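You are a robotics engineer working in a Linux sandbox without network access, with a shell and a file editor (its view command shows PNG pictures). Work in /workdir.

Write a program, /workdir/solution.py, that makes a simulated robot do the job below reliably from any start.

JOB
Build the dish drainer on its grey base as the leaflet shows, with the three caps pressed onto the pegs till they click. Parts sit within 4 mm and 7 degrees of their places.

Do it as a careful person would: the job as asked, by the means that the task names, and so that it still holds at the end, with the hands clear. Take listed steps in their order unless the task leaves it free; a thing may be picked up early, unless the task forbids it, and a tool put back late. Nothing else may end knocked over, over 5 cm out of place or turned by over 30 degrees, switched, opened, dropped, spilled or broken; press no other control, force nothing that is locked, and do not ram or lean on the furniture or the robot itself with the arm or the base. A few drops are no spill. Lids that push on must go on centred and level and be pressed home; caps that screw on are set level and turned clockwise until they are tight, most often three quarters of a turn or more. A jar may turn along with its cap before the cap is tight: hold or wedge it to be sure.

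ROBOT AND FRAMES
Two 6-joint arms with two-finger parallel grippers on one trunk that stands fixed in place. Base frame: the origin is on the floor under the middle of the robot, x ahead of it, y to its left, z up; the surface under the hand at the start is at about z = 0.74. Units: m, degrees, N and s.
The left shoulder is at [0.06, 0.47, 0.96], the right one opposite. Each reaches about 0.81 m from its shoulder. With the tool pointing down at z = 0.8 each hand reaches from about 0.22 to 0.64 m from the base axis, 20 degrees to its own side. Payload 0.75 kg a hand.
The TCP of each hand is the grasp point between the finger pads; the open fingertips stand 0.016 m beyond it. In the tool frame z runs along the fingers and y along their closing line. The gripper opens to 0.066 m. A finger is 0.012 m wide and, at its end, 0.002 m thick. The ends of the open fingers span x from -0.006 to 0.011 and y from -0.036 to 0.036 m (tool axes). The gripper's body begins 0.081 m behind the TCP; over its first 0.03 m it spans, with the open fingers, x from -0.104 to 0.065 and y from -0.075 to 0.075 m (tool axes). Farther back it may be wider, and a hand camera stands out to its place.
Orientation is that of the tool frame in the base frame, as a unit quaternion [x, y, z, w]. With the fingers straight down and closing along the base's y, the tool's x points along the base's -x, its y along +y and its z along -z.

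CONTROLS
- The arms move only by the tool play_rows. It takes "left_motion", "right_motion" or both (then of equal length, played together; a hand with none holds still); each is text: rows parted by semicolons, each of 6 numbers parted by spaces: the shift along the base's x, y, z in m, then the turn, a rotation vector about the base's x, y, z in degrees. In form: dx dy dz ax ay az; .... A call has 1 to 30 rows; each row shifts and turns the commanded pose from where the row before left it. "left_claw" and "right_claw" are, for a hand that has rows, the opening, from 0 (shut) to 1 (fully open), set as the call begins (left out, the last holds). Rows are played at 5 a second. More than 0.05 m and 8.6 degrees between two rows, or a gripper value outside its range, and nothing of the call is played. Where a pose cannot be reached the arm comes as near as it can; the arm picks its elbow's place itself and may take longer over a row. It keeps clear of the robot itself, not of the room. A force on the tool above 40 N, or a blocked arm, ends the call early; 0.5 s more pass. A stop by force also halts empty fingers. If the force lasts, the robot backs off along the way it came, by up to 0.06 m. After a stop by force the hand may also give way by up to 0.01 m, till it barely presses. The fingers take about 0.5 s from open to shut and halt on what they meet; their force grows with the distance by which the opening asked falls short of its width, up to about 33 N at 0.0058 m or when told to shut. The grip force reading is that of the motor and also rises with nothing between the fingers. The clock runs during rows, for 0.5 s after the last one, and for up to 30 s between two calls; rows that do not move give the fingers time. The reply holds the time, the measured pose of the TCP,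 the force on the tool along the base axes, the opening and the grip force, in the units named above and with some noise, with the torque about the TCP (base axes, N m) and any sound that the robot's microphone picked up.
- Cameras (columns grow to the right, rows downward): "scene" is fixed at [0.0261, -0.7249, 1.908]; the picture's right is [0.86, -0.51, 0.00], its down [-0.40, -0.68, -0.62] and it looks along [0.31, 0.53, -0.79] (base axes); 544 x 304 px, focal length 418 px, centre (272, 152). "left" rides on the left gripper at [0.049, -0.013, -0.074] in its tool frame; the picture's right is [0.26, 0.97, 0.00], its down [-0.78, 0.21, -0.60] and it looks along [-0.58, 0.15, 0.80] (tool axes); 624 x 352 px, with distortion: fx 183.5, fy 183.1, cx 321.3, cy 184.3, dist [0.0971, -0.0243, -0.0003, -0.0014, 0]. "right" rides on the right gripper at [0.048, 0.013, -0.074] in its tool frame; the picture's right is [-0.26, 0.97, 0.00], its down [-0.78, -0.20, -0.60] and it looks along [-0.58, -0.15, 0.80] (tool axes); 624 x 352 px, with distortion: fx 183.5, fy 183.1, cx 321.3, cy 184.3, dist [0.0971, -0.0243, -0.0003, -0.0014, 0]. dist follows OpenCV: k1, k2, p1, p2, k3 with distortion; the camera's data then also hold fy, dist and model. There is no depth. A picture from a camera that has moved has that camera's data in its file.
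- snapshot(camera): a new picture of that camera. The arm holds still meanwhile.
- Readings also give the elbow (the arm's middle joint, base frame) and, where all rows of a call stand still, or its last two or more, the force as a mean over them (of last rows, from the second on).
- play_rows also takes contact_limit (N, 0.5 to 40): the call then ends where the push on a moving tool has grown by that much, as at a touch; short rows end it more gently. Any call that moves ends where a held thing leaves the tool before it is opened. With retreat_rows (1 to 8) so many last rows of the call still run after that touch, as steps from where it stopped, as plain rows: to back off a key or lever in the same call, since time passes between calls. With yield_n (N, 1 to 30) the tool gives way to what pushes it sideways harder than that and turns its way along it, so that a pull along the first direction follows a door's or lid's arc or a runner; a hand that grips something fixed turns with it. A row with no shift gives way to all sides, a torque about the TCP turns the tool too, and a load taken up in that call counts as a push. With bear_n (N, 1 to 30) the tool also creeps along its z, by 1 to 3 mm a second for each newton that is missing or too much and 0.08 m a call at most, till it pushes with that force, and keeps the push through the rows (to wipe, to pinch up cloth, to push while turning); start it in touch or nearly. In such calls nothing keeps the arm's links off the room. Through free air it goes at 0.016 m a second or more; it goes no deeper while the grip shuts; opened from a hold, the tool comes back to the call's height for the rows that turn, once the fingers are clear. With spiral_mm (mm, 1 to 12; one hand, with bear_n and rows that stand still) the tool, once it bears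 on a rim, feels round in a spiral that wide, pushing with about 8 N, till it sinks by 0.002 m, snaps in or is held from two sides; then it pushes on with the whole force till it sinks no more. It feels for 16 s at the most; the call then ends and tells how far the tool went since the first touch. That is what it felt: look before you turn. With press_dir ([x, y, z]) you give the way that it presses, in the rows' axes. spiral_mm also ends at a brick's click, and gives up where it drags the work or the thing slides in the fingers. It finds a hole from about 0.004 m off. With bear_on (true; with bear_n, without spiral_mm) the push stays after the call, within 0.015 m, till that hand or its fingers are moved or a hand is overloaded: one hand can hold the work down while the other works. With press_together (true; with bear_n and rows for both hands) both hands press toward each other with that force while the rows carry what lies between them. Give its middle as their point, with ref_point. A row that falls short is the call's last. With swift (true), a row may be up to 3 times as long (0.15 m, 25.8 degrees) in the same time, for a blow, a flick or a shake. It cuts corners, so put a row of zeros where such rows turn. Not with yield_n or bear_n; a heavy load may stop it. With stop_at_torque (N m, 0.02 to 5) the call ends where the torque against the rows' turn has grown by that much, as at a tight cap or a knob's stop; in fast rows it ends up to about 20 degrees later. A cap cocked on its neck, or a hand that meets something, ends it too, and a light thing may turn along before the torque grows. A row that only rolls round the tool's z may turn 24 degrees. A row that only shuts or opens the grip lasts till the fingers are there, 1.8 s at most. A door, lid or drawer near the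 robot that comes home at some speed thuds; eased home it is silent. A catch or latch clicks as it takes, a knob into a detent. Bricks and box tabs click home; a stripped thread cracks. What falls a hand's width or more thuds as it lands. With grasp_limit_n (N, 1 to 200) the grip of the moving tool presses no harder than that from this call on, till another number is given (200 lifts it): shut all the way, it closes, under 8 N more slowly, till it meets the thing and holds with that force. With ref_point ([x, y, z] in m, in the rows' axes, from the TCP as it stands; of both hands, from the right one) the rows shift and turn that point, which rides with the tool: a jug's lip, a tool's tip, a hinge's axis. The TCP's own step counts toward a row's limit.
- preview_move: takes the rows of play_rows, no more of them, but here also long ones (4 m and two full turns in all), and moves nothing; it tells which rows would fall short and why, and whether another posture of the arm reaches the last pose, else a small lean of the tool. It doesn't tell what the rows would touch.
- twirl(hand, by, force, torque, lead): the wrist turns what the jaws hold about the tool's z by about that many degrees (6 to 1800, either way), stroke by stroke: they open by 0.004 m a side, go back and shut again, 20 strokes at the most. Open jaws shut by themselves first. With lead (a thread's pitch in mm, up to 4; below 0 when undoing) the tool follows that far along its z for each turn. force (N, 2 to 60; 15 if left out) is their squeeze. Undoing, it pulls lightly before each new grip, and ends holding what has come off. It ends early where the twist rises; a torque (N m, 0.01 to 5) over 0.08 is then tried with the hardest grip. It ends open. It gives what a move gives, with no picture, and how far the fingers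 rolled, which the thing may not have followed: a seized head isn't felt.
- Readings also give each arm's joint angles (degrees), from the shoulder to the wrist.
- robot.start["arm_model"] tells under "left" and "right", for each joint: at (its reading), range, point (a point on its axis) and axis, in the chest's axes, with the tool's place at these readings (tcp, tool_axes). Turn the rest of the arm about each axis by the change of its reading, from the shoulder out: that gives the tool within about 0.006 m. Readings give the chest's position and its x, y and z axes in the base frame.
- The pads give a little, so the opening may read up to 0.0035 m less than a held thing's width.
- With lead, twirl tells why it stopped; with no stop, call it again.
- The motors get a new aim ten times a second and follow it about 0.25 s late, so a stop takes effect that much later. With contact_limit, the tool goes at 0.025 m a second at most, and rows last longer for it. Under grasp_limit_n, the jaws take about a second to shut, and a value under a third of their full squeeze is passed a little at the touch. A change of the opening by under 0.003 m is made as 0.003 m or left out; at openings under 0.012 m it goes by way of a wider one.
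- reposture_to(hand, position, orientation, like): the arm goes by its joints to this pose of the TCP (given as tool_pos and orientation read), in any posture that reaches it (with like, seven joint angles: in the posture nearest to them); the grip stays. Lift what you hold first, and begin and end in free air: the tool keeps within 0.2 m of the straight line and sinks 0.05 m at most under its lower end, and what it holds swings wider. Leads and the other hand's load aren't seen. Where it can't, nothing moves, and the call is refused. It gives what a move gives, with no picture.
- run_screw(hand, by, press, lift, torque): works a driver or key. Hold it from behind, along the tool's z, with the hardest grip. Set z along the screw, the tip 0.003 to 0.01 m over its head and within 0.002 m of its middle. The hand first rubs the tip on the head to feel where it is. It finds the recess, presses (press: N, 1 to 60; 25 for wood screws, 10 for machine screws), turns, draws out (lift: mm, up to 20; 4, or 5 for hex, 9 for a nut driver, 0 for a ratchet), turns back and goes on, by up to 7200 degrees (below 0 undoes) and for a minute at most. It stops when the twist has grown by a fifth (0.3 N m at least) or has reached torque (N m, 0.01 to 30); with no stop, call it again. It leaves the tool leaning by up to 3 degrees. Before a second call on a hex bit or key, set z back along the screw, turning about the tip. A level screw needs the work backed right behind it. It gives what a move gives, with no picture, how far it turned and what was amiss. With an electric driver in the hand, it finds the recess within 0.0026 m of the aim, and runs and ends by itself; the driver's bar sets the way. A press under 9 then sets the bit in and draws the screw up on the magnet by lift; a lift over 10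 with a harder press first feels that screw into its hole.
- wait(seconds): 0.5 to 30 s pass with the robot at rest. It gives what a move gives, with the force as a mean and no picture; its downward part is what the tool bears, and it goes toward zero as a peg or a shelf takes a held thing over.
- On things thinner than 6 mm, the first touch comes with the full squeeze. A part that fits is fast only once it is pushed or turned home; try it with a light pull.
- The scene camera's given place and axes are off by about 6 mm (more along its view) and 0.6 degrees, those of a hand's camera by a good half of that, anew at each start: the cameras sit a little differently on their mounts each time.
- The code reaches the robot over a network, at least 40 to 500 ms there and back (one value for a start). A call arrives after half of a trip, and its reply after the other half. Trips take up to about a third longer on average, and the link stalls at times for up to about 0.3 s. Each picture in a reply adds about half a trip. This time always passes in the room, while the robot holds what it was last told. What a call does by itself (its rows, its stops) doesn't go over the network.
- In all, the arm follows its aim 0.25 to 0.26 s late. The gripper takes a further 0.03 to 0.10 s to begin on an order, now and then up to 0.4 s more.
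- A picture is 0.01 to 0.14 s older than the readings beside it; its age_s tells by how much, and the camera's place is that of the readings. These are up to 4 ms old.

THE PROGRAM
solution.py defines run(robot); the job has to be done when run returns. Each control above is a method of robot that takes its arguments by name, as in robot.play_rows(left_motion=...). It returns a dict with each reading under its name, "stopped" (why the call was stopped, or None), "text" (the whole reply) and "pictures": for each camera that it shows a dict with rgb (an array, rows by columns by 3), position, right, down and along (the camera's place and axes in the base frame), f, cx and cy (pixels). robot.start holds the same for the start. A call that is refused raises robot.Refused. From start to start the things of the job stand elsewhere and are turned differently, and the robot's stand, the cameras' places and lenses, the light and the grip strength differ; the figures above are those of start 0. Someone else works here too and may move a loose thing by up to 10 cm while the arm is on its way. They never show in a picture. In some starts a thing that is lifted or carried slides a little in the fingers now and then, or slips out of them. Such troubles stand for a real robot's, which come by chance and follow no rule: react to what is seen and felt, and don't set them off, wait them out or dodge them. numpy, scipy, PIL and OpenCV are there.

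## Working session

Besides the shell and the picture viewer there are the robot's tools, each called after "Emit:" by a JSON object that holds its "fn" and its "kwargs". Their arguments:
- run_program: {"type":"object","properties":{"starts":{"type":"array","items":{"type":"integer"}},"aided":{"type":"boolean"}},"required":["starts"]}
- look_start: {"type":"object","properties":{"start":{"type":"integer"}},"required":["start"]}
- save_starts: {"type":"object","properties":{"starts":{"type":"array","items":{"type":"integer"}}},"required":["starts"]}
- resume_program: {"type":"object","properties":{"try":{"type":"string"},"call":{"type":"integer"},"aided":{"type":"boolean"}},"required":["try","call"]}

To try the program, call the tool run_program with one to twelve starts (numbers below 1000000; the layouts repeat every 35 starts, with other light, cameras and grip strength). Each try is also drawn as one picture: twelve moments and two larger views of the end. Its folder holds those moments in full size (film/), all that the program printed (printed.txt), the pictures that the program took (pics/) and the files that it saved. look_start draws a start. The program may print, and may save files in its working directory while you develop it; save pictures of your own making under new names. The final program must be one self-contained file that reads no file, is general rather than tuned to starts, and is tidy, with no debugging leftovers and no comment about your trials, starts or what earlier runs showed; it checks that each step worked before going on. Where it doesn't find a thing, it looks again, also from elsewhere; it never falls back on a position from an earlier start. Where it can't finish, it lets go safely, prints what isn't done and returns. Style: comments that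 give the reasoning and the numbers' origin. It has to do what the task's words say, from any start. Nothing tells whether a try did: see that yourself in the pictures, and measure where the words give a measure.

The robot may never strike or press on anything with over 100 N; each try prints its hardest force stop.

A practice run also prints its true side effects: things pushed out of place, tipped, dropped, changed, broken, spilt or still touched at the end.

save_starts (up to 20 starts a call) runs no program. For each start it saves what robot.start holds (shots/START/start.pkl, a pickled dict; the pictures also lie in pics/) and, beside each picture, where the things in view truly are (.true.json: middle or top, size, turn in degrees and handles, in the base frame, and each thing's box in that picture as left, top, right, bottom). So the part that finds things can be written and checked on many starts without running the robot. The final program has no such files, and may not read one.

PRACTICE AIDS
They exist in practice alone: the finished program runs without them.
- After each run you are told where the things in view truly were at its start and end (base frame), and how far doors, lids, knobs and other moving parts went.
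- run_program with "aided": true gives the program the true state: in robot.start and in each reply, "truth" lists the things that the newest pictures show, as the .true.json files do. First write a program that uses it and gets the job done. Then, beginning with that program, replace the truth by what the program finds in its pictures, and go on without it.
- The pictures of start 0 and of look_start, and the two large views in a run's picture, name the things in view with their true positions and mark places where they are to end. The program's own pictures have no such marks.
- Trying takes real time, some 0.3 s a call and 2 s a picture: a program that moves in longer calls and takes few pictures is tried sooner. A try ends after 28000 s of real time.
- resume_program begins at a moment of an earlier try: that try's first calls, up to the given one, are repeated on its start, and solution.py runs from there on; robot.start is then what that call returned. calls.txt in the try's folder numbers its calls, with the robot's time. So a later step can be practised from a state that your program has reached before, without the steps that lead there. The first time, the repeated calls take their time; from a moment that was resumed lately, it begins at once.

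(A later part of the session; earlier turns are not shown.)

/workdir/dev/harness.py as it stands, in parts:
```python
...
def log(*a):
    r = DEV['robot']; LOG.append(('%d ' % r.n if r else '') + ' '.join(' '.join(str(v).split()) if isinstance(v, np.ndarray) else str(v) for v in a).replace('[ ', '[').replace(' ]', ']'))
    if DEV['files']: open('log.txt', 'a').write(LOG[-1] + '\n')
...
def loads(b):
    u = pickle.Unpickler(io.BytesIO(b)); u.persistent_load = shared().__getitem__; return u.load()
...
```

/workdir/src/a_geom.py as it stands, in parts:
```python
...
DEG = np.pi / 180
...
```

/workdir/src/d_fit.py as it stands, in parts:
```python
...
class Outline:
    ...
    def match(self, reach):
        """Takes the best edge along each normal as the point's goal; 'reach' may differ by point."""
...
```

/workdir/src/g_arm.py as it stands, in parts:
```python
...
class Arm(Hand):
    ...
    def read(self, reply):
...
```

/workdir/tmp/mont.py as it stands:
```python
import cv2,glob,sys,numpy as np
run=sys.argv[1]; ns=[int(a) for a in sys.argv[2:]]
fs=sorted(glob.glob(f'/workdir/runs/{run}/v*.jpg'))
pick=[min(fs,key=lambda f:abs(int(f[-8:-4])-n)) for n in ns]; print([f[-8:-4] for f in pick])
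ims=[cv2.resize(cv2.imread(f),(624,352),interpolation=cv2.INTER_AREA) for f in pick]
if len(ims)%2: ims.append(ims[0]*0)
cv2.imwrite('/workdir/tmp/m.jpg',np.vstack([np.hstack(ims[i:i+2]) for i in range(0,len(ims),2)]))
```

```bash
cd /workdir; sed -n 303,334p runs/049_start178/log.txt | cut -c1-200; python3 tmp/mont.py 049_start178 488 493 504 514 521 565; python3 - <<'E'
import pickle
L=pickle.load(open('/workdir/runs/049_start178/log.pkl','rb'))
for n,name,kw,r in L:
    if 486<=n<=523: print(n,name,r.get('t'),r.get('right_tool_pos'),r.get('right_contact_force'),r.get('right_finger_gap'),r.get('stopped'))
E
```

```text
473 CK peg t None
473 route peg 7.0
473 PICK right peg [0.448 -0.272 0.745] reach 0.413 lean 35 q456 -46 53 120
477    see [0. -0.1 -0.2] peg [0. -0. -0. -0.1 -0.1 0.] 21/0.81 c1.00 tray
479    see [-0.3 0.2 -0.1] peg [0. -0.1 -0. -0.1 -0.1 -0.] 24/0.73 c0.99 tray
481    see [0.2 0.1 -0.1] peg [0. -0. -0. -0. -0. 0.] 25/0.63 c0.97 tray
486   shut 0.0126 [-0.1 -0.4 -0.2 0. 0. -0.]
488    see [0. -0.2 0.] peg [-0.1 -0.4 0.6 -0.2 -0. -0.] 30/0.56 c0.98 tray
488 PLACE right peg [0.438 0.068 0.768] reach 0.544 lean 35 q456 2 32 -3
492    see [-0.1 0.2 -0.2] peg [0.1 0. 0.1 -0.2 0.2 0.] 26/0.93 c0.99 tray
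494    see [0.1 0. -0.2] peg [-0.1 -0.1 0. -0.1 0.1 0.] 24/0.92 c0.98 tray
497   plunge [0.8 -0.1 20.3] 0.8 0 [1.7 1.8 16.1] F [3.4 4.4 5.8] sd [0.4 0.5] 
500    see [0. 0. -0.] peg [-0.3 -0.4 -0.1 -0.4 0.4 0.] 25/0.85 c0.99 tray
502    see [-0.2 0.1 -0.1] peg [-0.1 -0.1 0. -0.2 0.2 0.] 23/0.92 c0.99 tray
505   plunge [-0.2 0.2 19.2] 0.2 0 [0.9 1.2 13.3] F [-8.7 -10.3 2.4] sd [0.3 0.3] 
506   plunge [-0.2 0.2 19.2] 0.2 0 [0.7 1.2 5.1] F [-1.9 -0.7 2.8] sd [0.3 0.3] 
507   down [2.1 2.8 0.6] F [1.6 2.6 5.9]
508    see [-0.1 -0. -0.2] peg [-0. -0. -0.1 -0.2 0.2 0.] 22/0.58 c0.99 tray
508    WIDE [21.9 0.91] [-4.1 -3.4 0.5 -3. 3.7 0.]
508   home [-0.8 -0.4 1.] 1.0
514    see [-0. 0.1 0.1] tray ODD peg 27/0.00 c5332/0.39
514   EXAMINE peg -5.2 [-0.3 -0. 0. 0.1 -21.1 -0.] was [-1.3 -0.1 -0. -0.3 6.4 0.2]
514 TROUBLE no room to set the peg as it is held 
514 CK trouble t None
517    see [-0. 0.1 0.] tray ODD peg 21/0.03 c4232/0.30
517   EXAMINE peg -4.2 [-0. -0. -0.1 -0. -3. 0.] was [-0. -0. 0. -0. -0. 0.]
517 PLACE right peg [0.431 -0.052 0.768] reach 0.526 lean 11 q456 -2 57 9
521    CARRIER tray 13 of 101 -> 38 [-7.2 7.1 0. 0. 0. 3.6]
521    see [-0.1 -0.1 -0.2] peg [-0. 0. 0.1 0. 0. 0.] 20/0.00 c0.21 tray ODD bearer 9/0.06 c580/0.45 ODD peg rail 27/0.04 c9688/0.26 ODD peg 20/0.00 c4120/0.21
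521 TROUBLE the peg rail is not where it was 
521 CK trouble t None
522 SEARCH close ('peg rail', array([0.432, -0.028,  0.757]))
['0488', '0492', '0502', '0514', '0521', '0565']
486 play_rows 576.5 [0.4541, -0.2739, 0.8055] [-6.2, -5.1, 2.4] 0.0126 None
487 play_rows 578.5 [0.4538, -0.2732, 0.8323] [-0.3, 0.5, -5.5] 0.0126 None
488 snapshot None None None None None
489 play_rows 580.6 [0.4543, -0.2727, 0.8902] [-0.6, 1.0, -4.6] 0.0126 None
490 play_rows 584.2 [0.4512, 0.0668, 0.8973] [-8.9, -10.6, -0.9] 0.0126 None
491 play_rows 585.2 [0.4507, 0.0678, 0.8833] [0.2, 0.2, 3.4] 0.0126 None
492 snapshot None None None None None
493 play_rows 586.5 [0.4503, 0.0677, 0.8661] [1.1, 0.8, 2.5] 0.0126 None
494 snapshot None None None None None
495 play_rows 587.8 [0.4511, 0.0677, 0.8601] [-0.6, 0.0, 2.5] 0.0126 None
496 play_rows 588.6 [0.4519, 0.0679, 0.8561] [1.6, 1.2, 3.2] 0.0126 None
497 play_rows 590.0 [0.4525, 0.0693, 0.8519] [3.4, 4.4, 5.8] 0.0126 None
498 play_rows 591.1 [0.4524, 0.0698, 0.8645] [2.1, 0.8, -4.8] 0.0126 None
499 play_rows 591.9 [0.4504, 0.0687, 0.8802] [0.0, 0.8, -4.3] 0.0126 None
500 snapshot None None None None None
501 play_rows 593.2 [0.4488, 0.0665, 0.8662] [0.2, 1.0, 3.0] 0.0126 None
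502 snapshot None None None None None
503 play_rows 594.4 [0.45, 0.0667, 0.8577] [-7.5, -9.6, 2.0] 0.0126 None
504 play_rows 595.2 [0.4511, 0.0681, 0.855] [-5.7, -7.3, 2.0] 0.0126 None
505 play_rows 596.6 [0.4524, 0.0692, 0.8491] [-8.7, -10.3, 2.4] 0.0126 None
506 play_rows 598.0 [0.4527, 0.0692, 0.8409] [-1.9, -0.7, 2.8] 0.0126 None
507 play_rows 599.2 [0.4537, 0.0702, 0.8364] [1.6, 2.6, 5.9] 0.0126 None
508 snapshot None None None None None
509 play_rows 601.8 [0.454, 0.069, 0.8532] [0.2, -1.1, -7.3] 0.0126 None
510 play_rows 602.8 [0.4536, 0.0619, 0.8682] [8.3, 9.7, -6.6] 0.0126 None
511 play_rows 604.4 [0.4531, 0.0618, 0.962] [1.5, 1.5, -6.2] 0.0128 None
512 play_rows 607.6 [0.3561, -0.3708, 0.9596] [7.5, 2.7, -1.4] 0.0128 None
513 play_rows 609.0 [0.3567, -0.3733, 0.8824] [0.4, -0.7, 2.9] 0.0126 None
514 snapshot None None None None None
515 play_rows 612.1 [0.3565, -0.3731, 0.9229] [0.1, -0.6, -4.6] 0.0126 None
516 play_rows 613.1 [0.3531, -0.3741, 0.8816] [0.2, 0.8, 2.6] 0.0126 None
517 snapshot None None None None None
518 play_rows 616.0 [0.3531, -0.373, 0.8962] [0.2, -0.4, -3.9] 0.0126 None
519 play_rows 618.6 [0.4341, -0.048, 0.8924] [-7.1, -8.4, -0.4] 0.0126 None
520 play_rows 619.5 [0.4408, -0.0485, 0.8824] [0.8, 1.5, 3.6] 0.0126 None
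521 snapshot None None None None None
522 play_rows 622.3 [0.4424, -0.0477, 0.9239] [1.6, 1.2, -4.4] 0.0126 None
523 play_rows 623.5 [0.4163, -0.0703, 0.9605] [-10.2, -10.3, -2.9] 0.0126 None
```

View /workdir/tmp/m.jpg

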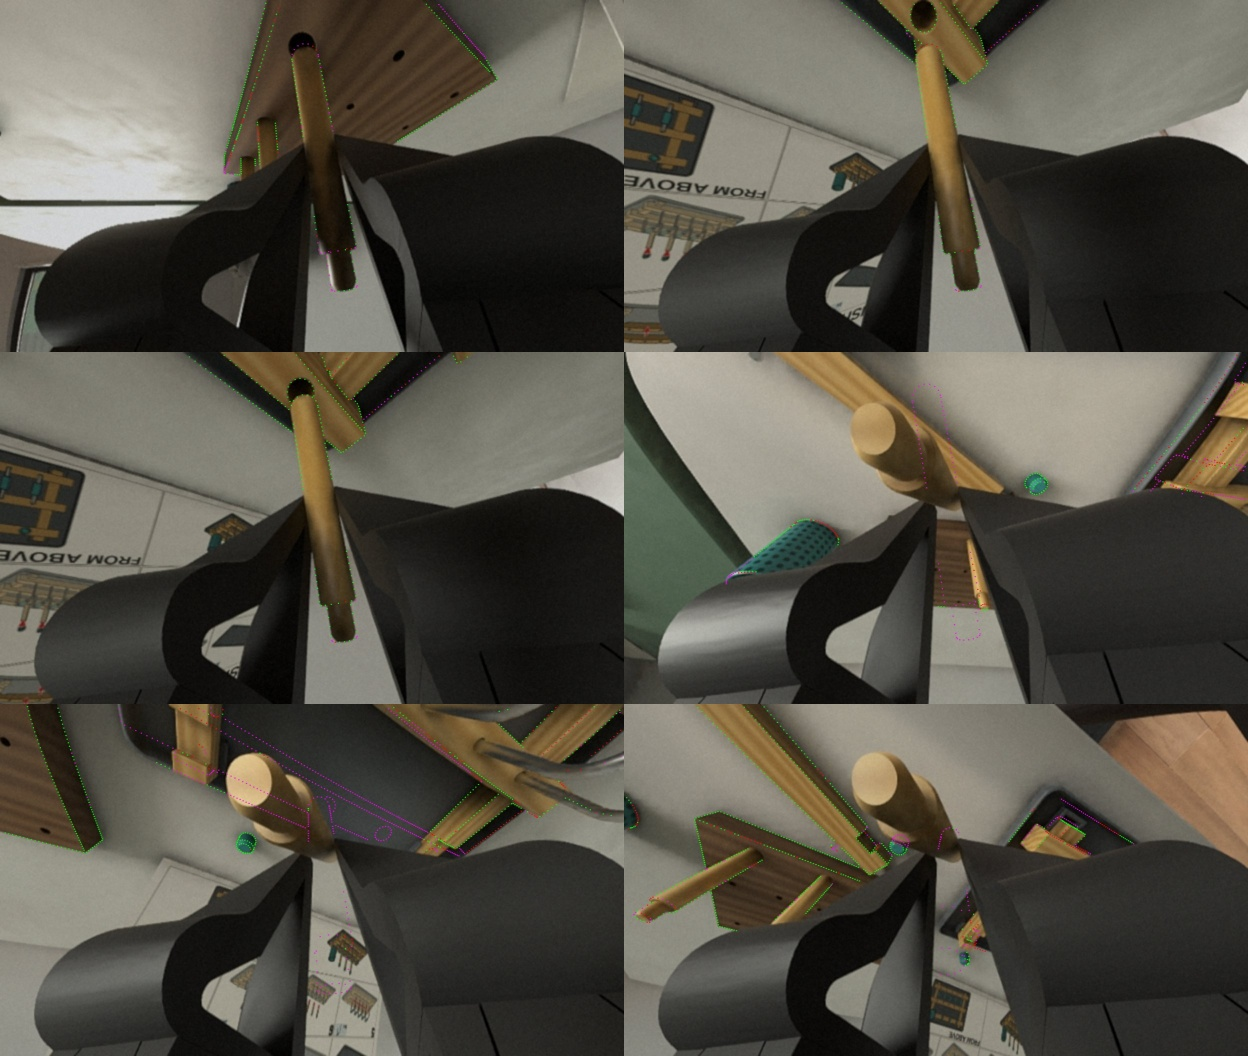

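```bash
cd /workdir; python3 - <<'E'
import pickle
L=pickle.load(open('/workdir/runs/049_start177/log.pkl','rb'))
for n,name,kw,r in L:
    if 720<=n<=727 or 752<=n<=766: print(n,name,r.get('t'),r.get('right_tool_pos'),r.get('right_orientation'),r.get('right_contact_force'),r.get('right_finger_gap'),r.get('right_grasp_force'),r.get('stopped'),kw.get('right_claw'),len(kw.get('right_motion','').split(';')))
E
python3 tmp/mont.py 049_start177 727 742 752 765 767 771; cat src/g_arm.py
```

```text
720 play_rows 1057.4 [0.4561, 0.0528, 0.8842] [-0.431, 0.871, 0.136, 0.193] [-5.2, -7.0, 11.7] 0.0168 32.5 None 0.0 2
721 play_rows 1058.7 [0.4539, 0.0502, 0.8844] [-0.436, 0.869, 0.133, 0.19] [7.5, 7.8, 8.5] 0.0168 31.8 None 0.0 2
722 play_rows 1060.0 [0.4565, 0.0525, 0.8833] [-0.436, 0.869, 0.132, 0.193] [-5.4, -7.9, 14.7] 0.0168 31.7 None 0.0 2
723 play_rows 1061.4 [0.4565, 0.0535, 0.8888] [-0.436, 0.869, 0.132, 0.193] [-2.1, -4.1, -5.3] 0.0168 32.0 None 0.0 2
724 play_rows 1062.6 [0.4568, 0.0538, 0.8932] [-0.436, 0.869, 0.132, 0.193] [-4.9, -7.3, -4.1] 0.0168 31.7 None 0.0 1
725 play_rows 1064.3 [0.4585, 0.0567, 0.8955] [-0.434, 0.868, 0.137, 0.2] [8.1, 11.8, -2.2] 0.0418 0.0 None 0.6363636363636364 3
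726 play_rows 1065.9 [0.4519, 0.0423, 0.9344] [-0.434, 0.869, 0.134, 0.194] [-0.3, 0.2, -4.6] 0.0418 0.1 None 0.6363636363636364 4
727 snapshot None None None None None None None None 1
752 snapshot None None None None None None None None 1
753 play_rows 1105.1 [0.454, -0.0076, 0.9062] [-0.327, 0.934, 0.072, 0.125] [11.2, 12.3, -0.7] 0.017 31.9 None 0.0 1
754 play_rows 1106.2 [0.4517, -0.0074, 0.8971] [-0.326, 0.935, 0.071, 0.123] [1.3, 1.2, 3.5] 0.017 31.5 None 0.0 1
755 play_rows 1107.7 [0.4509, -0.0078, 0.8896] [-0.326, 0.935, 0.07, 0.12] [-2.1, -3.3, 2.1] 0.017 31.8 None 0.0 3
756 play_rows 1109.0 [0.452, -0.0066, 0.8865] [-0.326, 0.935, 0.07, 0.121] [-3.9, -4.9, 4.4] 0.017 31.7 None 0.0 2
757 play_rows 1110.3 [0.4521, -0.0066, 0.8865] [-0.326, 0.935, 0.07, 0.122] [4.7, 5.6, 1.3] 0.017 31.9 None 0.0 2
758 play_rows 1111.6 [0.4524, -0.0064, 0.8865] [-0.325, 0.935, 0.072, 0.125] [9.5, 10.9, 3.7] 0.017 31.6 None 0.0 2
759 play_rows 1112.9 [0.4517, -0.0075, 0.8866] [-0.325, 0.935, 0.071, 0.123] [0.4, 1.1, 3.8] 0.017 32.4 None 0.0 2
760 play_rows 1114.2 [0.4529, -0.0079, 0.8848] [-0.324, 0.935, 0.07, 0.124] [-5.0, -5.4, 12.3] 0.017 31.7 None 0.0 2
761 play_rows 1115.5 [0.4541, -0.0061, 0.8932] [-0.324, 0.935, 0.072, 0.125] [-2.7, -2.5, -4.2] 0.017 32.2 None 0.0 2
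762 play_rows 1116.6 [0.4554, -0.0044, 0.9027] [-0.323, 0.935, 0.073, 0.127] [-1.6, -2.1, -3.2] 0.017 32.8 None 0.0 1
763 play_rows 1118.3 [0.4566, -0.0032, 0.9037] [-0.323, 0.934, 0.076, 0.131] [4.4, 6.0, -2.2] 0.042 0.0 None 0.6363636363636364 3
764 play_rows 1120.0 [0.4504, -0.0086, 0.9466] [-0.323, 0.934, 0.076, 0.129] [0.1, -0.4, -4.9] 0.042 0.0 None 0.6363636363636364 4
765 snapshot None None None None None None None None 1
766 play_rows 1122.7 [0.4176, -0.0611, 0.9556] [-0.398, 0.917, 0.033, 0.013] [10.0, 13.3, 1.6] 0.042 0.1 None 0.6363636363636364 3
['0727', '0742', '0752', '0765', '0767', '0771']


# ----------------------------------------------------------------------------
# Driving an arm. Each joint is a spring with dry friction: its command has to
# lead it by the sag under its load, plus a band of play toward where it goes.
# ----------------------------------------------------------------------------
GIVE = np.array([0.2, 0.14, 0.15, 0.4, 0.4, 0.8]) * DEG     # turn of each joint per N m
REACH = 0.586           # shoulder to wrist; the straight arm's 0.606 leaves no room to steer
FULL_GAP = 0.066
STILL = np.array([0.03, 0.04, 0.06, 0.1, 0.08, 0.15]) * DEG    # not worth a move: each is some 0.3 mm at the tool


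class Stopped(Exception):
    """A move ended early."""


def weight_torques(hand, q):
    """What the links' weights (0.8, 0.7 and 0.8 kg explain the sag) do to the joints."""
    T, points, axes = forward(hand, q)
    masses = ((1, (points[1] + points[2]) / 2, 0.8), (2, (points[2] + points[4]) / 2, 0.7),
              (3, points[4] + 0.09 * T[:3, 2], 0.8))
    return np.array([sum(9.81 * m * axes[j] @ np.cross(UP, at - points[j]) for link, at, m in masses if link >= j)
                     for j in range(3)] + [0, 0, 0])


class Arm(Hand):
    def __init__(self, world, name, robot):
        super().__init__(world, name, robot.start)
        self.robot = robot
        self.read(robot.start)
        self.claw, self.wide, self.hold, self.failed = 1.0, np.zeros(6), None, []
        self.lose_command()

    def read(self, reply):
        name, mirror = self.name, -1 if self.name == "left" else 1
        angles = np.delete(reply[name + "_joint angles"], 2) * DEG * (mirror, 1, 1, mirror, 1, mirror)
        read = pose(Rotation.from_quat(reply[name + "_orientation"]).as_matrix(), reply[name + "_tool_pos"])
        self.q, self.gap = refine(name, angles, read), reply[name + "_finger_gap"]
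        self.force = np.array(reply[name + "_contact_force"])  #dev
        self.tool.T = self.tool_at(self.q)
        self.heard = " ".join(line for line in reply.get("text", "").splitlines() if line.startswith("heard"))

    def sag_and_play(self, q):
        """The shoulder's friction grows with its load; the bands were measured in small steps to and fro."""
        load = weight_torques(self.name, q)
        return -GIVE * load, np.array([0.3, 0.11 * abs(load[1]) + 0.03, 0.58, 0.1, 0.1, 0.36]) * DEG + self.wide

    def lose_command(self):
        """At the start and after a stop the command is not known exactly."""
        self.bias, self.side = np.zeros(6), np.zeros(6)
        self.command = forward(self.name, self.q + self.sag_and_play(self.q)[0])[0]

    def play(self, commands, still=0, **options):
        """Takes the command through these poses, in rows that stay under the limits of 0.05 m and 8.6 degrees."""
        rows = []
        for T in commands:
            step = np.r_[T[:3, 3] - self.command[:3, 3], rotvec(T[:3, :3] @ self.command[:3, :3].T) / DEG]
            n = 1 + int(max(np.linalg.norm(step[:3]) / 0.049, np.linalg.norm(step[3:]) / 8.5))
            rows += [step / n] * n
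            self.command = T
        rows += [np.zeros(6)] * still
        for i in range(0, len(rows), 30):
            text = ";".join(" ".join("%.6f" % v for v in row) for row in rows[i:i + 30])
            reply = self.robot.play_rows(**{self.name + "_motion": text, self.name + "_claw": self.claw}, **options)
            for arm in self.world.hands.values():
                arm.read(reply)
            if reply["stopped"] or "out of reach" in reply["text"]:
                self.lose_command()
                if "commanded pose is now the measured one" in reply["text"]:
                    self.command = forward(self.name, self.q)[0]
                raise Stopped(reply["stopped"] or "out of reach")
        return reply

    def follow(self, path, still=0, learn=True, push=np.zeros(6)):
        """Takes the joints through these readings. In free air, what is left of the lead is learnt as bias.
        'push' is a force and a torque that the tool is to exert at the end."""
        before, last, side, commands = self.q, self.q.copy(), self.side.copy(), []
        for i, q in enumerate(path):
            moving = np.abs(q - last) > STILL
            side[moving], last[moving] = np.sign(q - last)[moving], q[moving]
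            sag, play = self.sag_and_play(q)
            strain = GIVE * (push @ jacobian(self.name, q)) * (i + 1) / len(path)
            command = last + sag + self.bias + play * side + strain
            commands.append(forward(self.name, np.clip(command, JOINT_LOW, JOINT_HIGH))[0])
        self.play(commands, still)
        self.side = side
        if learn:
            short = (last - self.q) * (last != before)
            far = np.abs(last - before).max() > 8 * DEG
            self.bias += short * (0.6 if far else np.array([0.4, 0.4, 0.35, 0.25, 0.25, 0.25]))
            self.wide += short * side * (0.03 if far else 0.08)

    def line(self, T, step=0.02, still=0, learn=True):
        """Straight to the true pose T."""
        A = self.tool_at(self.q)
        way, turn = T[:3, 3] - A[:3, 3], rotvec(T[:3, :3] @ A[:3, :3].T)
        n = 1 + int(max(np.linalg.norm(way) / step, np.linalg.norm(turn) / (6 * DEG)))
        self.through([pose(rot(turn * s) @ A[:3, :3], A[:3, 3] + way * s) for s in np.arange(1, n + 1) / n], still, learn)

    def miss(self, T, lever=0.05):
        way = untwist(inv(T) @ self.tool_at(self.q))
        return np.linalg.norm(way[:3]) + lever * np.linalg.norm(way[3:])

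    def settle(self, T, within=0.7 * MM, step=0.02):
        """The motors' aims come in steps of about 0.5 mm at the tool, so there is no coming nearer than that."""
        for _ in range(4):
            self.line(T, step)
            if self.miss(T) < within:
                break

    def pull_in(self, T, stretch=0.0):
        """T, leant as far as the wrist cannot bend, and drawn level toward the shoulder as far as it is out of reach."""
        for _ in range(4):
            w = wrist_of(self.name, self.nominal(T))
            over = np.hypot(*w[:2]) - np.sqrt(max((REACH + stretch) ** 2 - w[2] ** 2, 0.01))
            T = shift(*-unit(w[:2]) * max(over, 0)) @ T
            q = self.angles_for(T)
            if q[4] < JOINT_HIGH[4] - 3 * DEG:
                break
            T = pose(rot(forward(self.name, q)[2][4] * 0.7 * (JOINT_HIGH[4] - 4 * DEG - q[4])) @ T[:3, :3], T[:3, 3])
        return T

    def droop(self, T):
        """How far the tool points below the forearm's line. At zero the wrist flips over."""
        _, _, _, roll, bend, _ = inverse(self.name, self.nominal(T))
        return np.sin(bend) * np.cos(roll)

    def drooped(self, T, least):
        axis = heading(self.angles_for(T)[0] + np.pi / 2)
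        for _ in range(5):
            T = pose(rot(0.6 * axis * max(least - self.droop(T), 0)) @ T[:3, :3], T[:3, 3])
        return T

    def across(self, A, B, step=0.035):
        """Poses after A up to B. Lean and turn change apart, so that what is level at both ends stays level.
        The turn goes the way round that the hand's joint allows, and the wrist is kept from going straight."""
        ends = []
        for T in (A, B):
            R = T[:3, :3] @ pointing()
            turn = np.arctan2(R[1, 0] - R[0, 1], R[0, 0] + R[1, 1])
            q = self.angles_for(T)
            ends.append(np.r_[T[:3, 3], rotvec(rot(-turn * UP) @ R), q[0] - q[5] + wrap(turn - q[0] + q[5])])
        change = ends[1] - ends[0]
        n = 1 + int(max(np.linalg.norm(change[:3]) / step, np.linalg.norm(change[3:]) / (7 * DEG)))
        least = min(0.25, self.droop(A), self.droop(B))
        return [self.pull_in(self.drooped(pose(rot(v[6] * UP) @ rot(v[3:6]) @ pointing(), v[:3]), least))
                for v in np.linspace(*ends, n + 1)[1:]]

    def climb(self, T, z, start=None):
        """Straight up or down over T to the height z, in steps that begin and end short."""
        start = T[2, 3] if start is None else start
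        s = np.linspace(0, 1, 3 + int(abs(z - start) / 0.03))[1:]
        self.through([self.pull_in(shift(0, 0, start - T[2, 3] + (z - start) * k) @ T) for k in s * s * (3 - 2 * s)])

    def through(self, poses, still=0, learn=True):
        self.follow(list(itertools.accumulate(poses, lambda q, P: self.angles_for(P, q), initial=self.q))[1:], still, learn)

    def grip(self, gap, rows=3):
        self.claw = float(np.clip(gap / FULL_GAP, 0, 1))
        self.play([], rows)

    def look(self):
        picture = self.world.take(self, self.robot.snapshot(camera=self.name)["pictures"][self.name])
        picture.n = self.robot.n  #dev
        return picture
```

View /workdir/tmp/m.jpg

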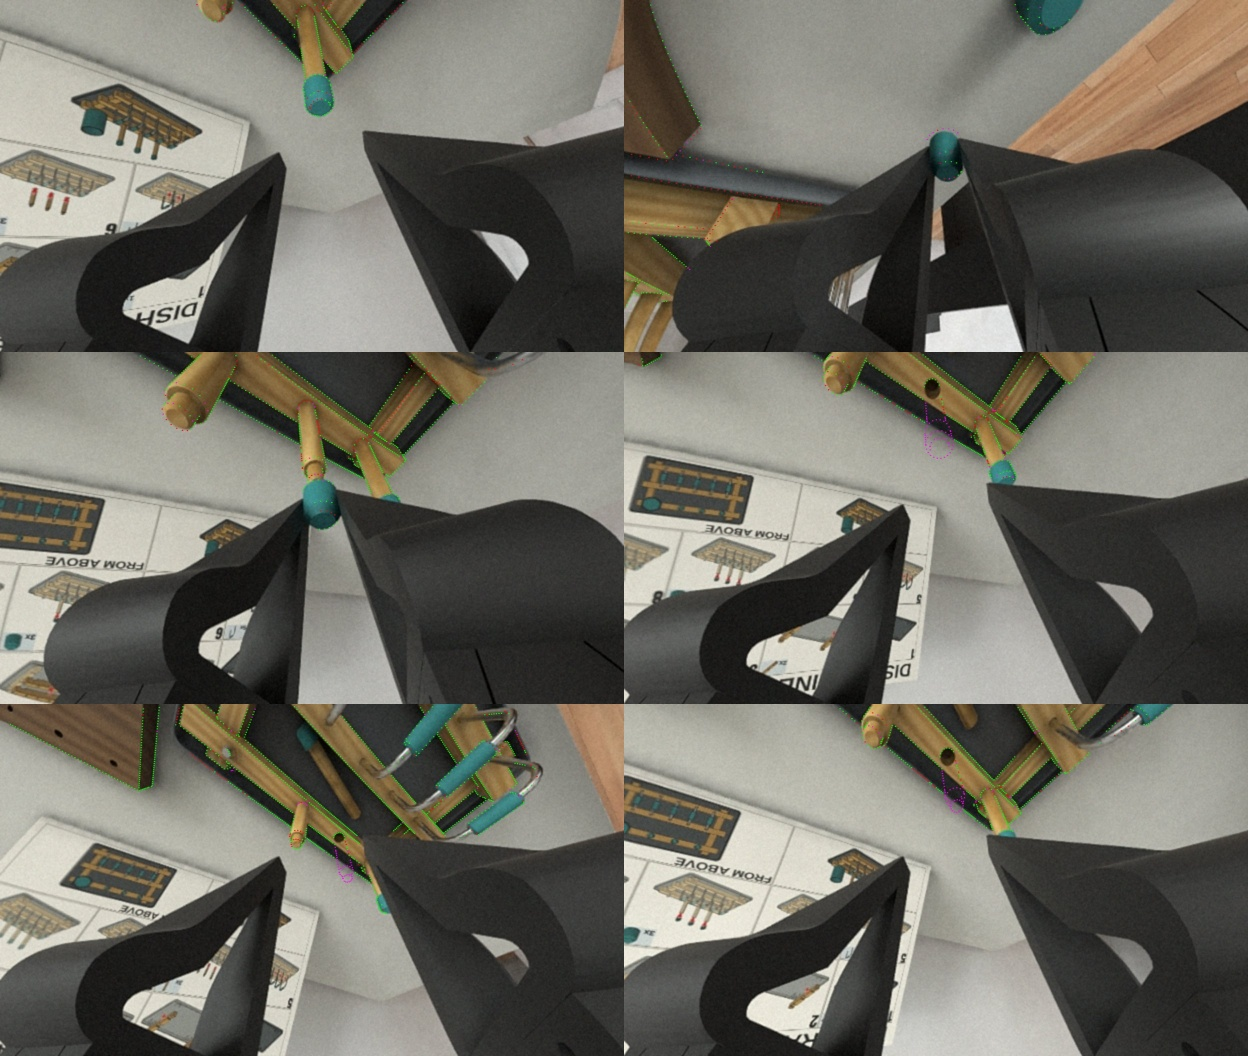

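```bash
cd /workdir; export OMP_NUM_THREADS=1; cat tmp/sv.py | head -40; cat > tmp/q1.py <<'E'
from sv import *
import glob
for run in ['049_start177','049_start176','049_start178','049_start172','049_start175']:
    cks=sorted(glob.glob(f'/workdir/runs/{run}/ck*.pkl'))
    for f in cks[:20:2]:
        job=loads(open(f,'rb').read())
        a=job.arms['right']
        print(run,f[-8:-4],'bias',(a.bias/DEG).round(2),'wide',(a.wide/DEG).round(2))
E
python3 tmp/q1.py; python3 - <<'E'
import pickle,glob,numpy as np
for run in sorted(glob.glob('/workdir/runs/04[69]_start*')):
    try: L=pickle.load(open(run+'/log.pkl','rb'))
    except Exception as e: print(run,e); continue
    out=[]
    for i,(n,name,kw,r) in enumerate(L):
        if name=='play_rows' and 'snap' in r['text'].split('heard')[-1][:20] and 'heard' in r['text']:
            h='right' if 'right_motion' in kw else 'left'
            z=[L[j][3].get(h+'_tool_pos',[0,0,np.nan])[2] for j in range(i,min(i+4,len(L)))]
            out.append((np.diff(z)*1000).round(1).tolist())
    print(run[-12:],out)
E
```

```text
import sys; sys.path.insert(0,'/workdir/dev')
from replay import *
import time
LAY=pickle.load(open('dev/lay.pkl','rb'))
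def survey_data(run):
    start=pickle.load(open(f'runs/{run}/start.pkl','rb')); log=pickle.load(open(f'runs/{run}/log.pkl','rb'))
    files=sorted(f for f in glob.glob(f'runs/{run}/pics/*.png') if '/000_' not in f and 'scene' not in f)
    class Rb: pass
    r=Rb(); r.start=start
    w=Scene(); w.hands={h:Arm(w,h,r) for h in HANDS}; P={h:[] for h in HANDS}
    for n,name,kw,rep in log:
        if name=='play_rows':
            for a in w.hands.values(): a.read(rep)
        elif kw['camera']!='scene': P[kw['camera']].append(w.take(w.hands[kw['camera']],picture_data(files.pop(0))))
    return w,P
def err(T,kind,s):
    best=min((np.linalg.norm(T[:2,3]-t[:2,3]),i,t) for i,(k,t) in enumerate(LAY[s%35]) if k==kind)[2]
    return np.r_[(T[:2,3]-best[:2,3])*1000,wrap(yaw_of(T)-yaw_of(best),2*np.pi if kind in('peg rail','holder') else np.pi)/DEG].round(1)
def DRAW(o, k=2):
    im = cv2.resize(o.picture.rgb.astype(np.uint8)[..., ::-1], None, fx=k, fy=k, interpolation=cv2.INTER_CUBIC)
    for uv, e, st in zip(o.uv, o.residual(), o.strength):
        cv2.circle(im, tuple(np.rint(((uv + .5) * k - .5) * 16).astype(int)), 12, (255, 0, 255) if st < .15 else (0, 255, 0) if abs(e) < .9 else (0, 0, 255), -1, cv2.LINE_AA, 4)
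    return im
049_start177 0037 bias [ 0.05 -0.23  0.2  -0.15 -0.06  0.19] wide [-0.02  0.03  0.05 -0.01  0.04  0.  ]
049_start177 0131 bias [ 0.02 -0.23  0.28 -0.28 -0.36  0.1 ] wide [ 0.07  0.03 -0.05  0.03  0.03  0.04]
049_start177 0223 bias [-0.14 -0.31 -0.18 -0.17  0.39  0.04] wide [ 0.07  0.03 -0.05  0.04  0.04  0.04]
049_start177 0306 bias [-0.14 -0.31 -0.18 -0.17  0.39  0.04] wide [ 0.07  0.03 -0.05  0.04  0.04  0.04]
049_start177 0394 bias [ 0.05 -0.41  0.1   0.08 -0.14  0.13] wide [-0.03  0.03 -0.19  0.08 -0.05 -0.11]
049_start177 0485 bias [-0.   -0.58  0.3   0.03 -0.05  0.1 ] wide [ 0.03  0.02 -0.07  0.03  0.06 -0.11]
049_start177 0599 bias [-0.16 -0.47  0.2   0.14 -0.09 -0.2 ] wide [ 0.02 -0.05 -0.03 -0.1   0.   -0.18]
049_start177 0688 bias [-0.13 -0.56  0.12 -0.01  0.23 -0.17] wide [ 0.02  0.06 -0.11  0.04 -0.05 -0.07]
049_start177 0765 bias [-0.03 -0.12 -0.56  0.16  0.52 -0.11] wide [-0.03  0.03  0.07 -0.    0.02 -0.14]
049_start176 0037 bias [ 0.14 -0.16 -0.02 -0.09  0.1   0.24] wide [-0.02 -0.04  0.03  0.01  0.02 -0.02]
049_start176 0134 bias [-0.09 -0.18  0.04 -0.01  0.12 -0.06] wide [-0.01 -0.   -0.1  -0.02 -0.02 -0.01]
049_start176 0201 bias [-0.09 -0.18  0.04 -0.01  0.12 -0.06] wide [-0.01 -0.   -0.1  -0.02 -0.02 -0.01]
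049_start176 0294 bias [-0.09 -0.18  0.04 -0.01  0.12 -0.06] wide [-0.01 -0.   -0.1  -0.02 -0.02 -0.01]
049_start176 0352 bias [ 0.06 -0.66  0.91 -0.02 -0.76  0.1 ] wide [-0.06  0.04 -0.02  0.07 -0.01  0.  ]
049_start176 0390 bias [-0.01 -0.9   1.34 -0.01 -0.93  0.08] wide [-0.04  0.02 -0.03  0.12  0.08 -0.01]
049_start176 0406 bias [ 0.1  -0.92  1.15  0.03 -0.75  0.26] wide [-0.03 -0.03 -0.05  0.07  0.08  0.01]
049_start176 0424 bias [-0.09 -0.8   0.84 -0.01 -0.79  0.24] wide [ 0.   -0.01 -0.05  0.06  0.04  0.02]
049_start176 0454 bias [ 0.04 -0.68  0.78  0.19 -0.81 -0.03] wide [-0.01 -0.03 -0.24  0.04 -0.08 -0.02]
049_start176 0604 bias [ 0.07 -0.64  1.03 -0.34 -0.88  0.43] wide [ 0.05  0.03 -0.01  0.08  0.09  0.02]
049_start178 0037 bias [ 0.07 -0.11 -0.05  0.06 -0.15  0.09] wide [-0.05 -0.03 -0.1   0.01 -0.03 -0.01]
049_start178 0150 bias [-0.08  0.34 -0.42  0.16  0.08 -0.48] wide [-0.04  0.05 -0.2  -0.05 -0.03  0.01]
049_start178 0236 bias [-0.08  0.34 -0.42  0.16  0.08 -0.48] wide [-0.04  0.05 -0.2  -0.05 -0.03  0.01]
049_start178 0330 bias [-0.27 -0.32  0.01  0.23 -0.28 -0.42] wide [-0.11 -0.02 -0.13  0.    0.02 -0.11]
049_start178 0400 bias [-0.25 -0.2  -0.1   0.07 -0.16 -0.32] wide [-0.17 -0.02 -0.08 -0.03  0.05 -0.15]
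049_start178 0473 bias [-0.31 -0.18 -0.11 -0.01 -0.01 -0.46] wide [-0.12 -0.04 -0.17  0.02 -0.03  0.02]
049_start178 0521 bias [-0.29  0.24 -1.19  0.07  0.6  -0.37] wide [-0.08  0.07 -0.09  0.08  0.05  0.01]
049_start178 0538 bias [-0.19 -0.08 -0.18  0.02 -0.05 -0.08] wide [-0.08  0.09 -0.11  0.05  0.06  0.03]
049_start178 0558 bias [-0.1   0.21 -0.61 -0.07  0.3  -0.01] wide [-0.12  0.09 -0.09  0.02  0.06  0.03]
049_start178 0567 bias [-0.25 -0.11 -0.47 -0.14  0.32 -0.56] wide [-0.11  0.1  -0.07  0.02  0.09  0.01]
049_start172 0037 bias [-0.33 -0.12  0.11  0.19 -0.15 -0.39] wide [-0.04  0.02 -0.   -0.02  0.   -0.03]
049_start172 0103 bias [-0.12 -0.12 -0.05  0.19 -0.03 -0.35] wide [-0.04  0.03  0.01 -0.02  0.01 -0.03]
049_start172 0171 bias [-0.12 -0.12 -0.05  0.19 -0.03 -0.35] wide [-0.04  0.03  0.01 -0.02  0.01 -0.03]
049_start172 0249 bias [ 0.04 -0.17  0.09  0.02 -0.23  0.07] wide [-0.03  0.03  0.02 -0.02  0.03 -0.04]
049_start172 0336 bias [-0.02 -0.33  0.13  0.01 -0.2  -0.  ] wide [-0.03  0.03 -0.   -0.02  0.03 -0.03]
049_start172 0402 bias [-0.03 -0.33  0.32 -0.28 -0.57  0.34] wide [-0.03 -0.09 -0.12 -0.06  0.04 -0.15]
049_start172 0505 bias [ 0.19 -0.23  0.22 -0.06 -0.17  0.39] wide [-0.06  0.04 -0.22 -0.    0.02 -0.23]
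049_start172 0593 bias [-0.11 -0.27 -0.13 -0.03 -0.01  0.11] wide [-0.12 -0.05 -0.03  0.01  0.03 -0.1 ]
049_start172 0679 bias [-0.   -0.26  0.34  0.22 -0.31 -0.12] wide [-0.03  0.07 -0.09  0.16  0.01  0.06]
049_start172 0716 bias [-0.12 -0.15  0.18  0.   -0.36 -0.1 ] wide [ 0.    0.04 -0.11  0.1   0.04 -0.11]
049_start175 0037 bias [ 0.13 -0.14 -0.26 -0.2   0.11  0.25] wide [-0.05  0.01 -0.01  0.02 -0.03  0.02]
049_start175 0054 bias [ 0.45 -0.44 -0.   -0.12  0.11  0.21] wide [-0.08  0.02  0.    0.02 -0.03 -0.  ]
049_start175 0120 bias [ 0.45 -0.44 -0.   -0.12  0.11  0.21] wide [-0.08  0.02  0.    0.02 -0.03 -0.  ]
049_start175 0196 bias [ 0.45 -0.44 -0.   -0.12  0.11  0.21] wide [-0.08  0.02  0.    0.02 -0.03 -0.  ]
049_start175 0234 bias [ 0.45 -0.44 -0.   -0.12  0.11  0.21] wide [-0.08  0.02  0.    0.02 -0.03 -0.  ]
049_start175 0329 bias [ 0.45 -0.44 -0.   -0.12  0.11  0.21] wide [-0.08  0.02  0.    0.02 -0.03 -0.  ]
049_start175 0401 bias [ 0.45 -0.44 -0.   -0.12  0.11  0.21] wide [-0.08  0.02  0.    0.02 -0.03 -0.  ]
049_start175 0470 bias [-0.08 -0.25 -0.27 -0.05 -0.05  0.02] wide [-0.17 -0.05 -0.06  0.05  0.07 -0.06]
049_start175 0532 bias [-0.01 -0.4  -0.1  -0.08  0.01  0.19] wide [-0.19 -0.06 -0.09  0.01 -0.01 -0.05]
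049_start175 0621 bias [ 0.36 -0.24 -0.27 -0.05  0.25  0.26] wide [-0.17 -0.03 -0.08  0.02  0.03 -0.08]
046_start152 [[1.2, 0.5, 3.2], [5.0, 2.1, 0.9], [2.3, 2.1, 0.9]]
046_start153 [[8.7, 7.6, 1.6], [4.1, 1.0, 4.5], [3.7, 1.9, 0.7]]
046_start154 [[0.9, 1.3, 0.2], [0.6, 0.6, 0.4], [1.6, 1.1, 0.3]]
046_start155 [[1.9, 2.1, 6.4], [2.2, 1.9, 3.5], [2.2, 0.9, 0.1]]
046_start156 [[1.7, 2.6, 1.4], [3.4, 2.7, 0.8], [1.1, 0.6, 1.5]]
046_start157 [[0.8, 0.5, 1.3], [0.5, 0.3, 0.7], [1.9, 2.7, 1.2]]
046_start158 [[3.3, 1.3, 2.0], [1.4, 1.4, 1.0], [2.7, 2.1, 4.3]]
046_start159 [[3.7, 2.1, 1.6], [2.7, 4.0, 2.6], [0.8, 0.3, 2.6]]
046_start160 [[1.0, 1.1, 2.4], [1.9, 1.4, 0.8], [1.1, 0.6, 0.9]]
046_start161 [[1.9, 1.3, 0.6], [3.7, 0.7, 2.9], [3.1, 2.2, 1.0]]
049_start172 [[1.2, 1.0, 2.1], [2.4, 1.3, 3.2], [3.1, 1.8, 3.2]]
049_start173 [[4.0, 1.3, 2.0], [3.7, 4.2, 4.0], [0.4, 0.2, -1.5]]
049_start174 [[1.0, 0.1, -2.2], [5.4, 3.2, 3.6], [0.9, 0.3, 0.5]]
049_start175 [[3.3, 0.3, 1.4], [3.1, 1.8, 2.9], [0.7, 1.1, 0.8]]
049_start176 []
049_start177 [[5.5, 4.4, 2.3], [8.4, 9.5, 1.0]]
049_start178 []
049_start179 [[3.5, 1.8, 0.9], [4.0, 3.6, 1.2], [5.3, 3.1, 0.8]]
049_start180 [[3.8, 0.9, 2.2], [2.2, 1.4, 5.6], [1.5, 1.3, 0.9]]
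049_start181 [[1.3, 0.5, 2.0], [1.7, 2.0, 1.1], [2.6, 1.2, 2.0]]
```

```bash
cd /workdir; export OMP_NUM_THREADS=1; ls runs | sed 's/_start.*//' | uniq -c | tail -14 | tr '\n' ' '; cat > tmp/q2.py <<'E'
import pickle,glob,re,numpy as np
from scipy.spatial.transform import Rotation
rows=[]
for run in sorted(glob.glob('/workdir/runs/04[0-9]_start*')):
    try: L={n:r for n,name,kw,r in pickle.load(open(run+'/log.pkl','rb')) if name=='play_rows'}; lines=open(run+'/log.txt').read().split('\n')
    except Exception as e: continue
    cur=None
    for l in lines:
        m=re.match(r'(\d+) PICK (\w+) hoop \[',l)
        if m: cur=dict(run=run[-12:],n=int(m[1]),hand=m[2],pl=0,tr=0,R=None); rows.append(cur); continue
        if re.match(r'\d+ PICK',l): cur=None
        if cur is None: continue
        m=re.match(r'(\d+) PLACE \w+ hoop (\[.*\]) reach (\S+) lean (\d+) q456 (\S+) (\S+)',l)
        if m and 'reach' not in cur: cur.update(goal=m[2],reach=float(m[3]),lean=int(m[4]),q5=int(m[6]))
        m=re.match(r'(\d+) +plunge (\[.*?\])',l)
        if m:
            if cur.get('last')!=m[2]: cur['pl']+=1
            cur['last']=m[2]
            if cur['R'] is None and int(m[1]) in L: cur['R']=Rotation.from_quat(L[int(m[1])][cur['hand']+'_orientation']).as_matrix()
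        if 'TROUBLE' in l: cur['tr']+=1
out=[]
for c in rows:
    if c['R'] is None: continue
    R=c['R']; ax=np.cross(R[:,1],[0,0,1]); ax/=np.linalg.norm(ax)   # sleeve axis: level and across the closing line
    z=R[:,2]; x=R[:,0]
    if ax@x>0: ax=-ax
    side=np.cross([0,0,1],ax)
    tilt=np.degrees(np.arcsin(-(z@ax))); roll=np.degrees(np.arctan2(z@side,-z[2]))
    out.append((tilt,roll,c['pl'],c['tr'],c['reach'],c['q5'],c['run'],c['n']))
out.sort()
A=np.array([o[:6] for o in out])
for lo,hi in ((-45,-36),(-36,-28),(-28,-20),(-20,-13),(-13,-5),(-5,5),(5,13),(13,20),(20,28),(28,36),(36,50)):
    s=(A[:,0]>=lo)&(A[:,0]<hi)
    if s.any(): print(lo,hi,s.sum(),'plunges',A[s,2].astype(int).tolist() if s.sum()<40 else np.bincount(A[s,2].astype(int)).tolist(),'troubles',int((A[s,3]>0).sum()))
for o in out:
    if o[2]>3 or o[3]: print(np.round(o[:6],2),o[6:])
E
python3 tmp/q2.py; python3 tmp/mont.py 049_start176 931 934 943 953 955 957 959 960
```

```text
     12 036      10 037       1 038       3 039      10 040      11 041      12 042       1 043       6 044       1 045      10 046      10 047       1 048      10 049 -36 -28 12 plunges [1, 1, 1, 2, 2, 1, 1, 2, 2, 2, 1, 2] troubles 0
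-28 -20 20 plunges [1, 21, 1, 31, 1, 1, 1, 1, 1, 1, 1, 3, 2, 1, 1, 3, 2, 1, 2, 1] troubles 2
-20 -13 108 plunges [0, 84, 12, 5, 2, 2, 0, 1, 0, 2] troubles 1
-13 -5 135 plunges [0, 115, 17, 2, 0, 0, 1] troubles 1
-5 5 27 plunges [1, 1, 1, 1, 1, 1, 1, 9, 1, 1, 1, 1, 2, 20, 1, 1, 1, 2, 2, 1, 1, 1, 1, 1, 1, 12, 1] troubles 6
5 13 2 plunges [8, 2] troubles 1
[-26.94 -32.14  21.     7.     0.57  35.  ] ('049_start176', 294)
[-25.67  87.15  31.     3.     0.39  96.  ] ('046_start153', 1813)
[-16.54 -29.36   4.     0.     0.55  47.  ] ('041_start123', 435)
[-15.71 -20.42   9.     0.     0.54  50.  ] ('046_start157', 305)
[-15.23  86.17   7.     1.     0.37  92.  ] ('046_start153', 1540)
[-14.45  19.62   4.     0.     0.53  45.  ] ('042_start129', 360)
[-13.98 -38.38   9.     0.     0.58  46.  ] ('046_start157', 534)
[-13.34 -19.94   5.     0.     0.52  47.  ] ('044_start141', 561)
[-13.04 -38.76   5.     0.     0.56  43.  ] ('046_start157', 651)
[-10.16 -38.57   6.     0.     0.57  42.  ] ('044_start141', 394)
[-9.11 -8.44  1.    1.    0.56 58.  ] ('043_start131', 468)
[ -3.   -19.92   1.     1.     0.58  71.  ] ('046_start157', 727)
[ -2.72  66.48   9.     1.     0.5  107.  ] ('046_start153', 1295)
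[-1.04 -4.75 20.    2.    0.47 62.  ] ('046_start153', 716)
[  0.41 -15.83   2.     1.     0.58  70.  ] ('042_start131', 468)
[ 3.08  2.51 12.    2.    0.48 64.  ] ('046_start153', 464)
[  3.52 -52.89   1.     1.     0.49  99.  ] ('046_start153', 1248)
[  5.19 -70.37   8.     0.     0.37  82.  ] ('046_start153', 2427)
[ 12.9 -85.    2.    1.    0.5 116. ] ('046_start153', 1741)
['0931', '0934', '0943', '0954', '0954', '0956', '0958', '0960']
```

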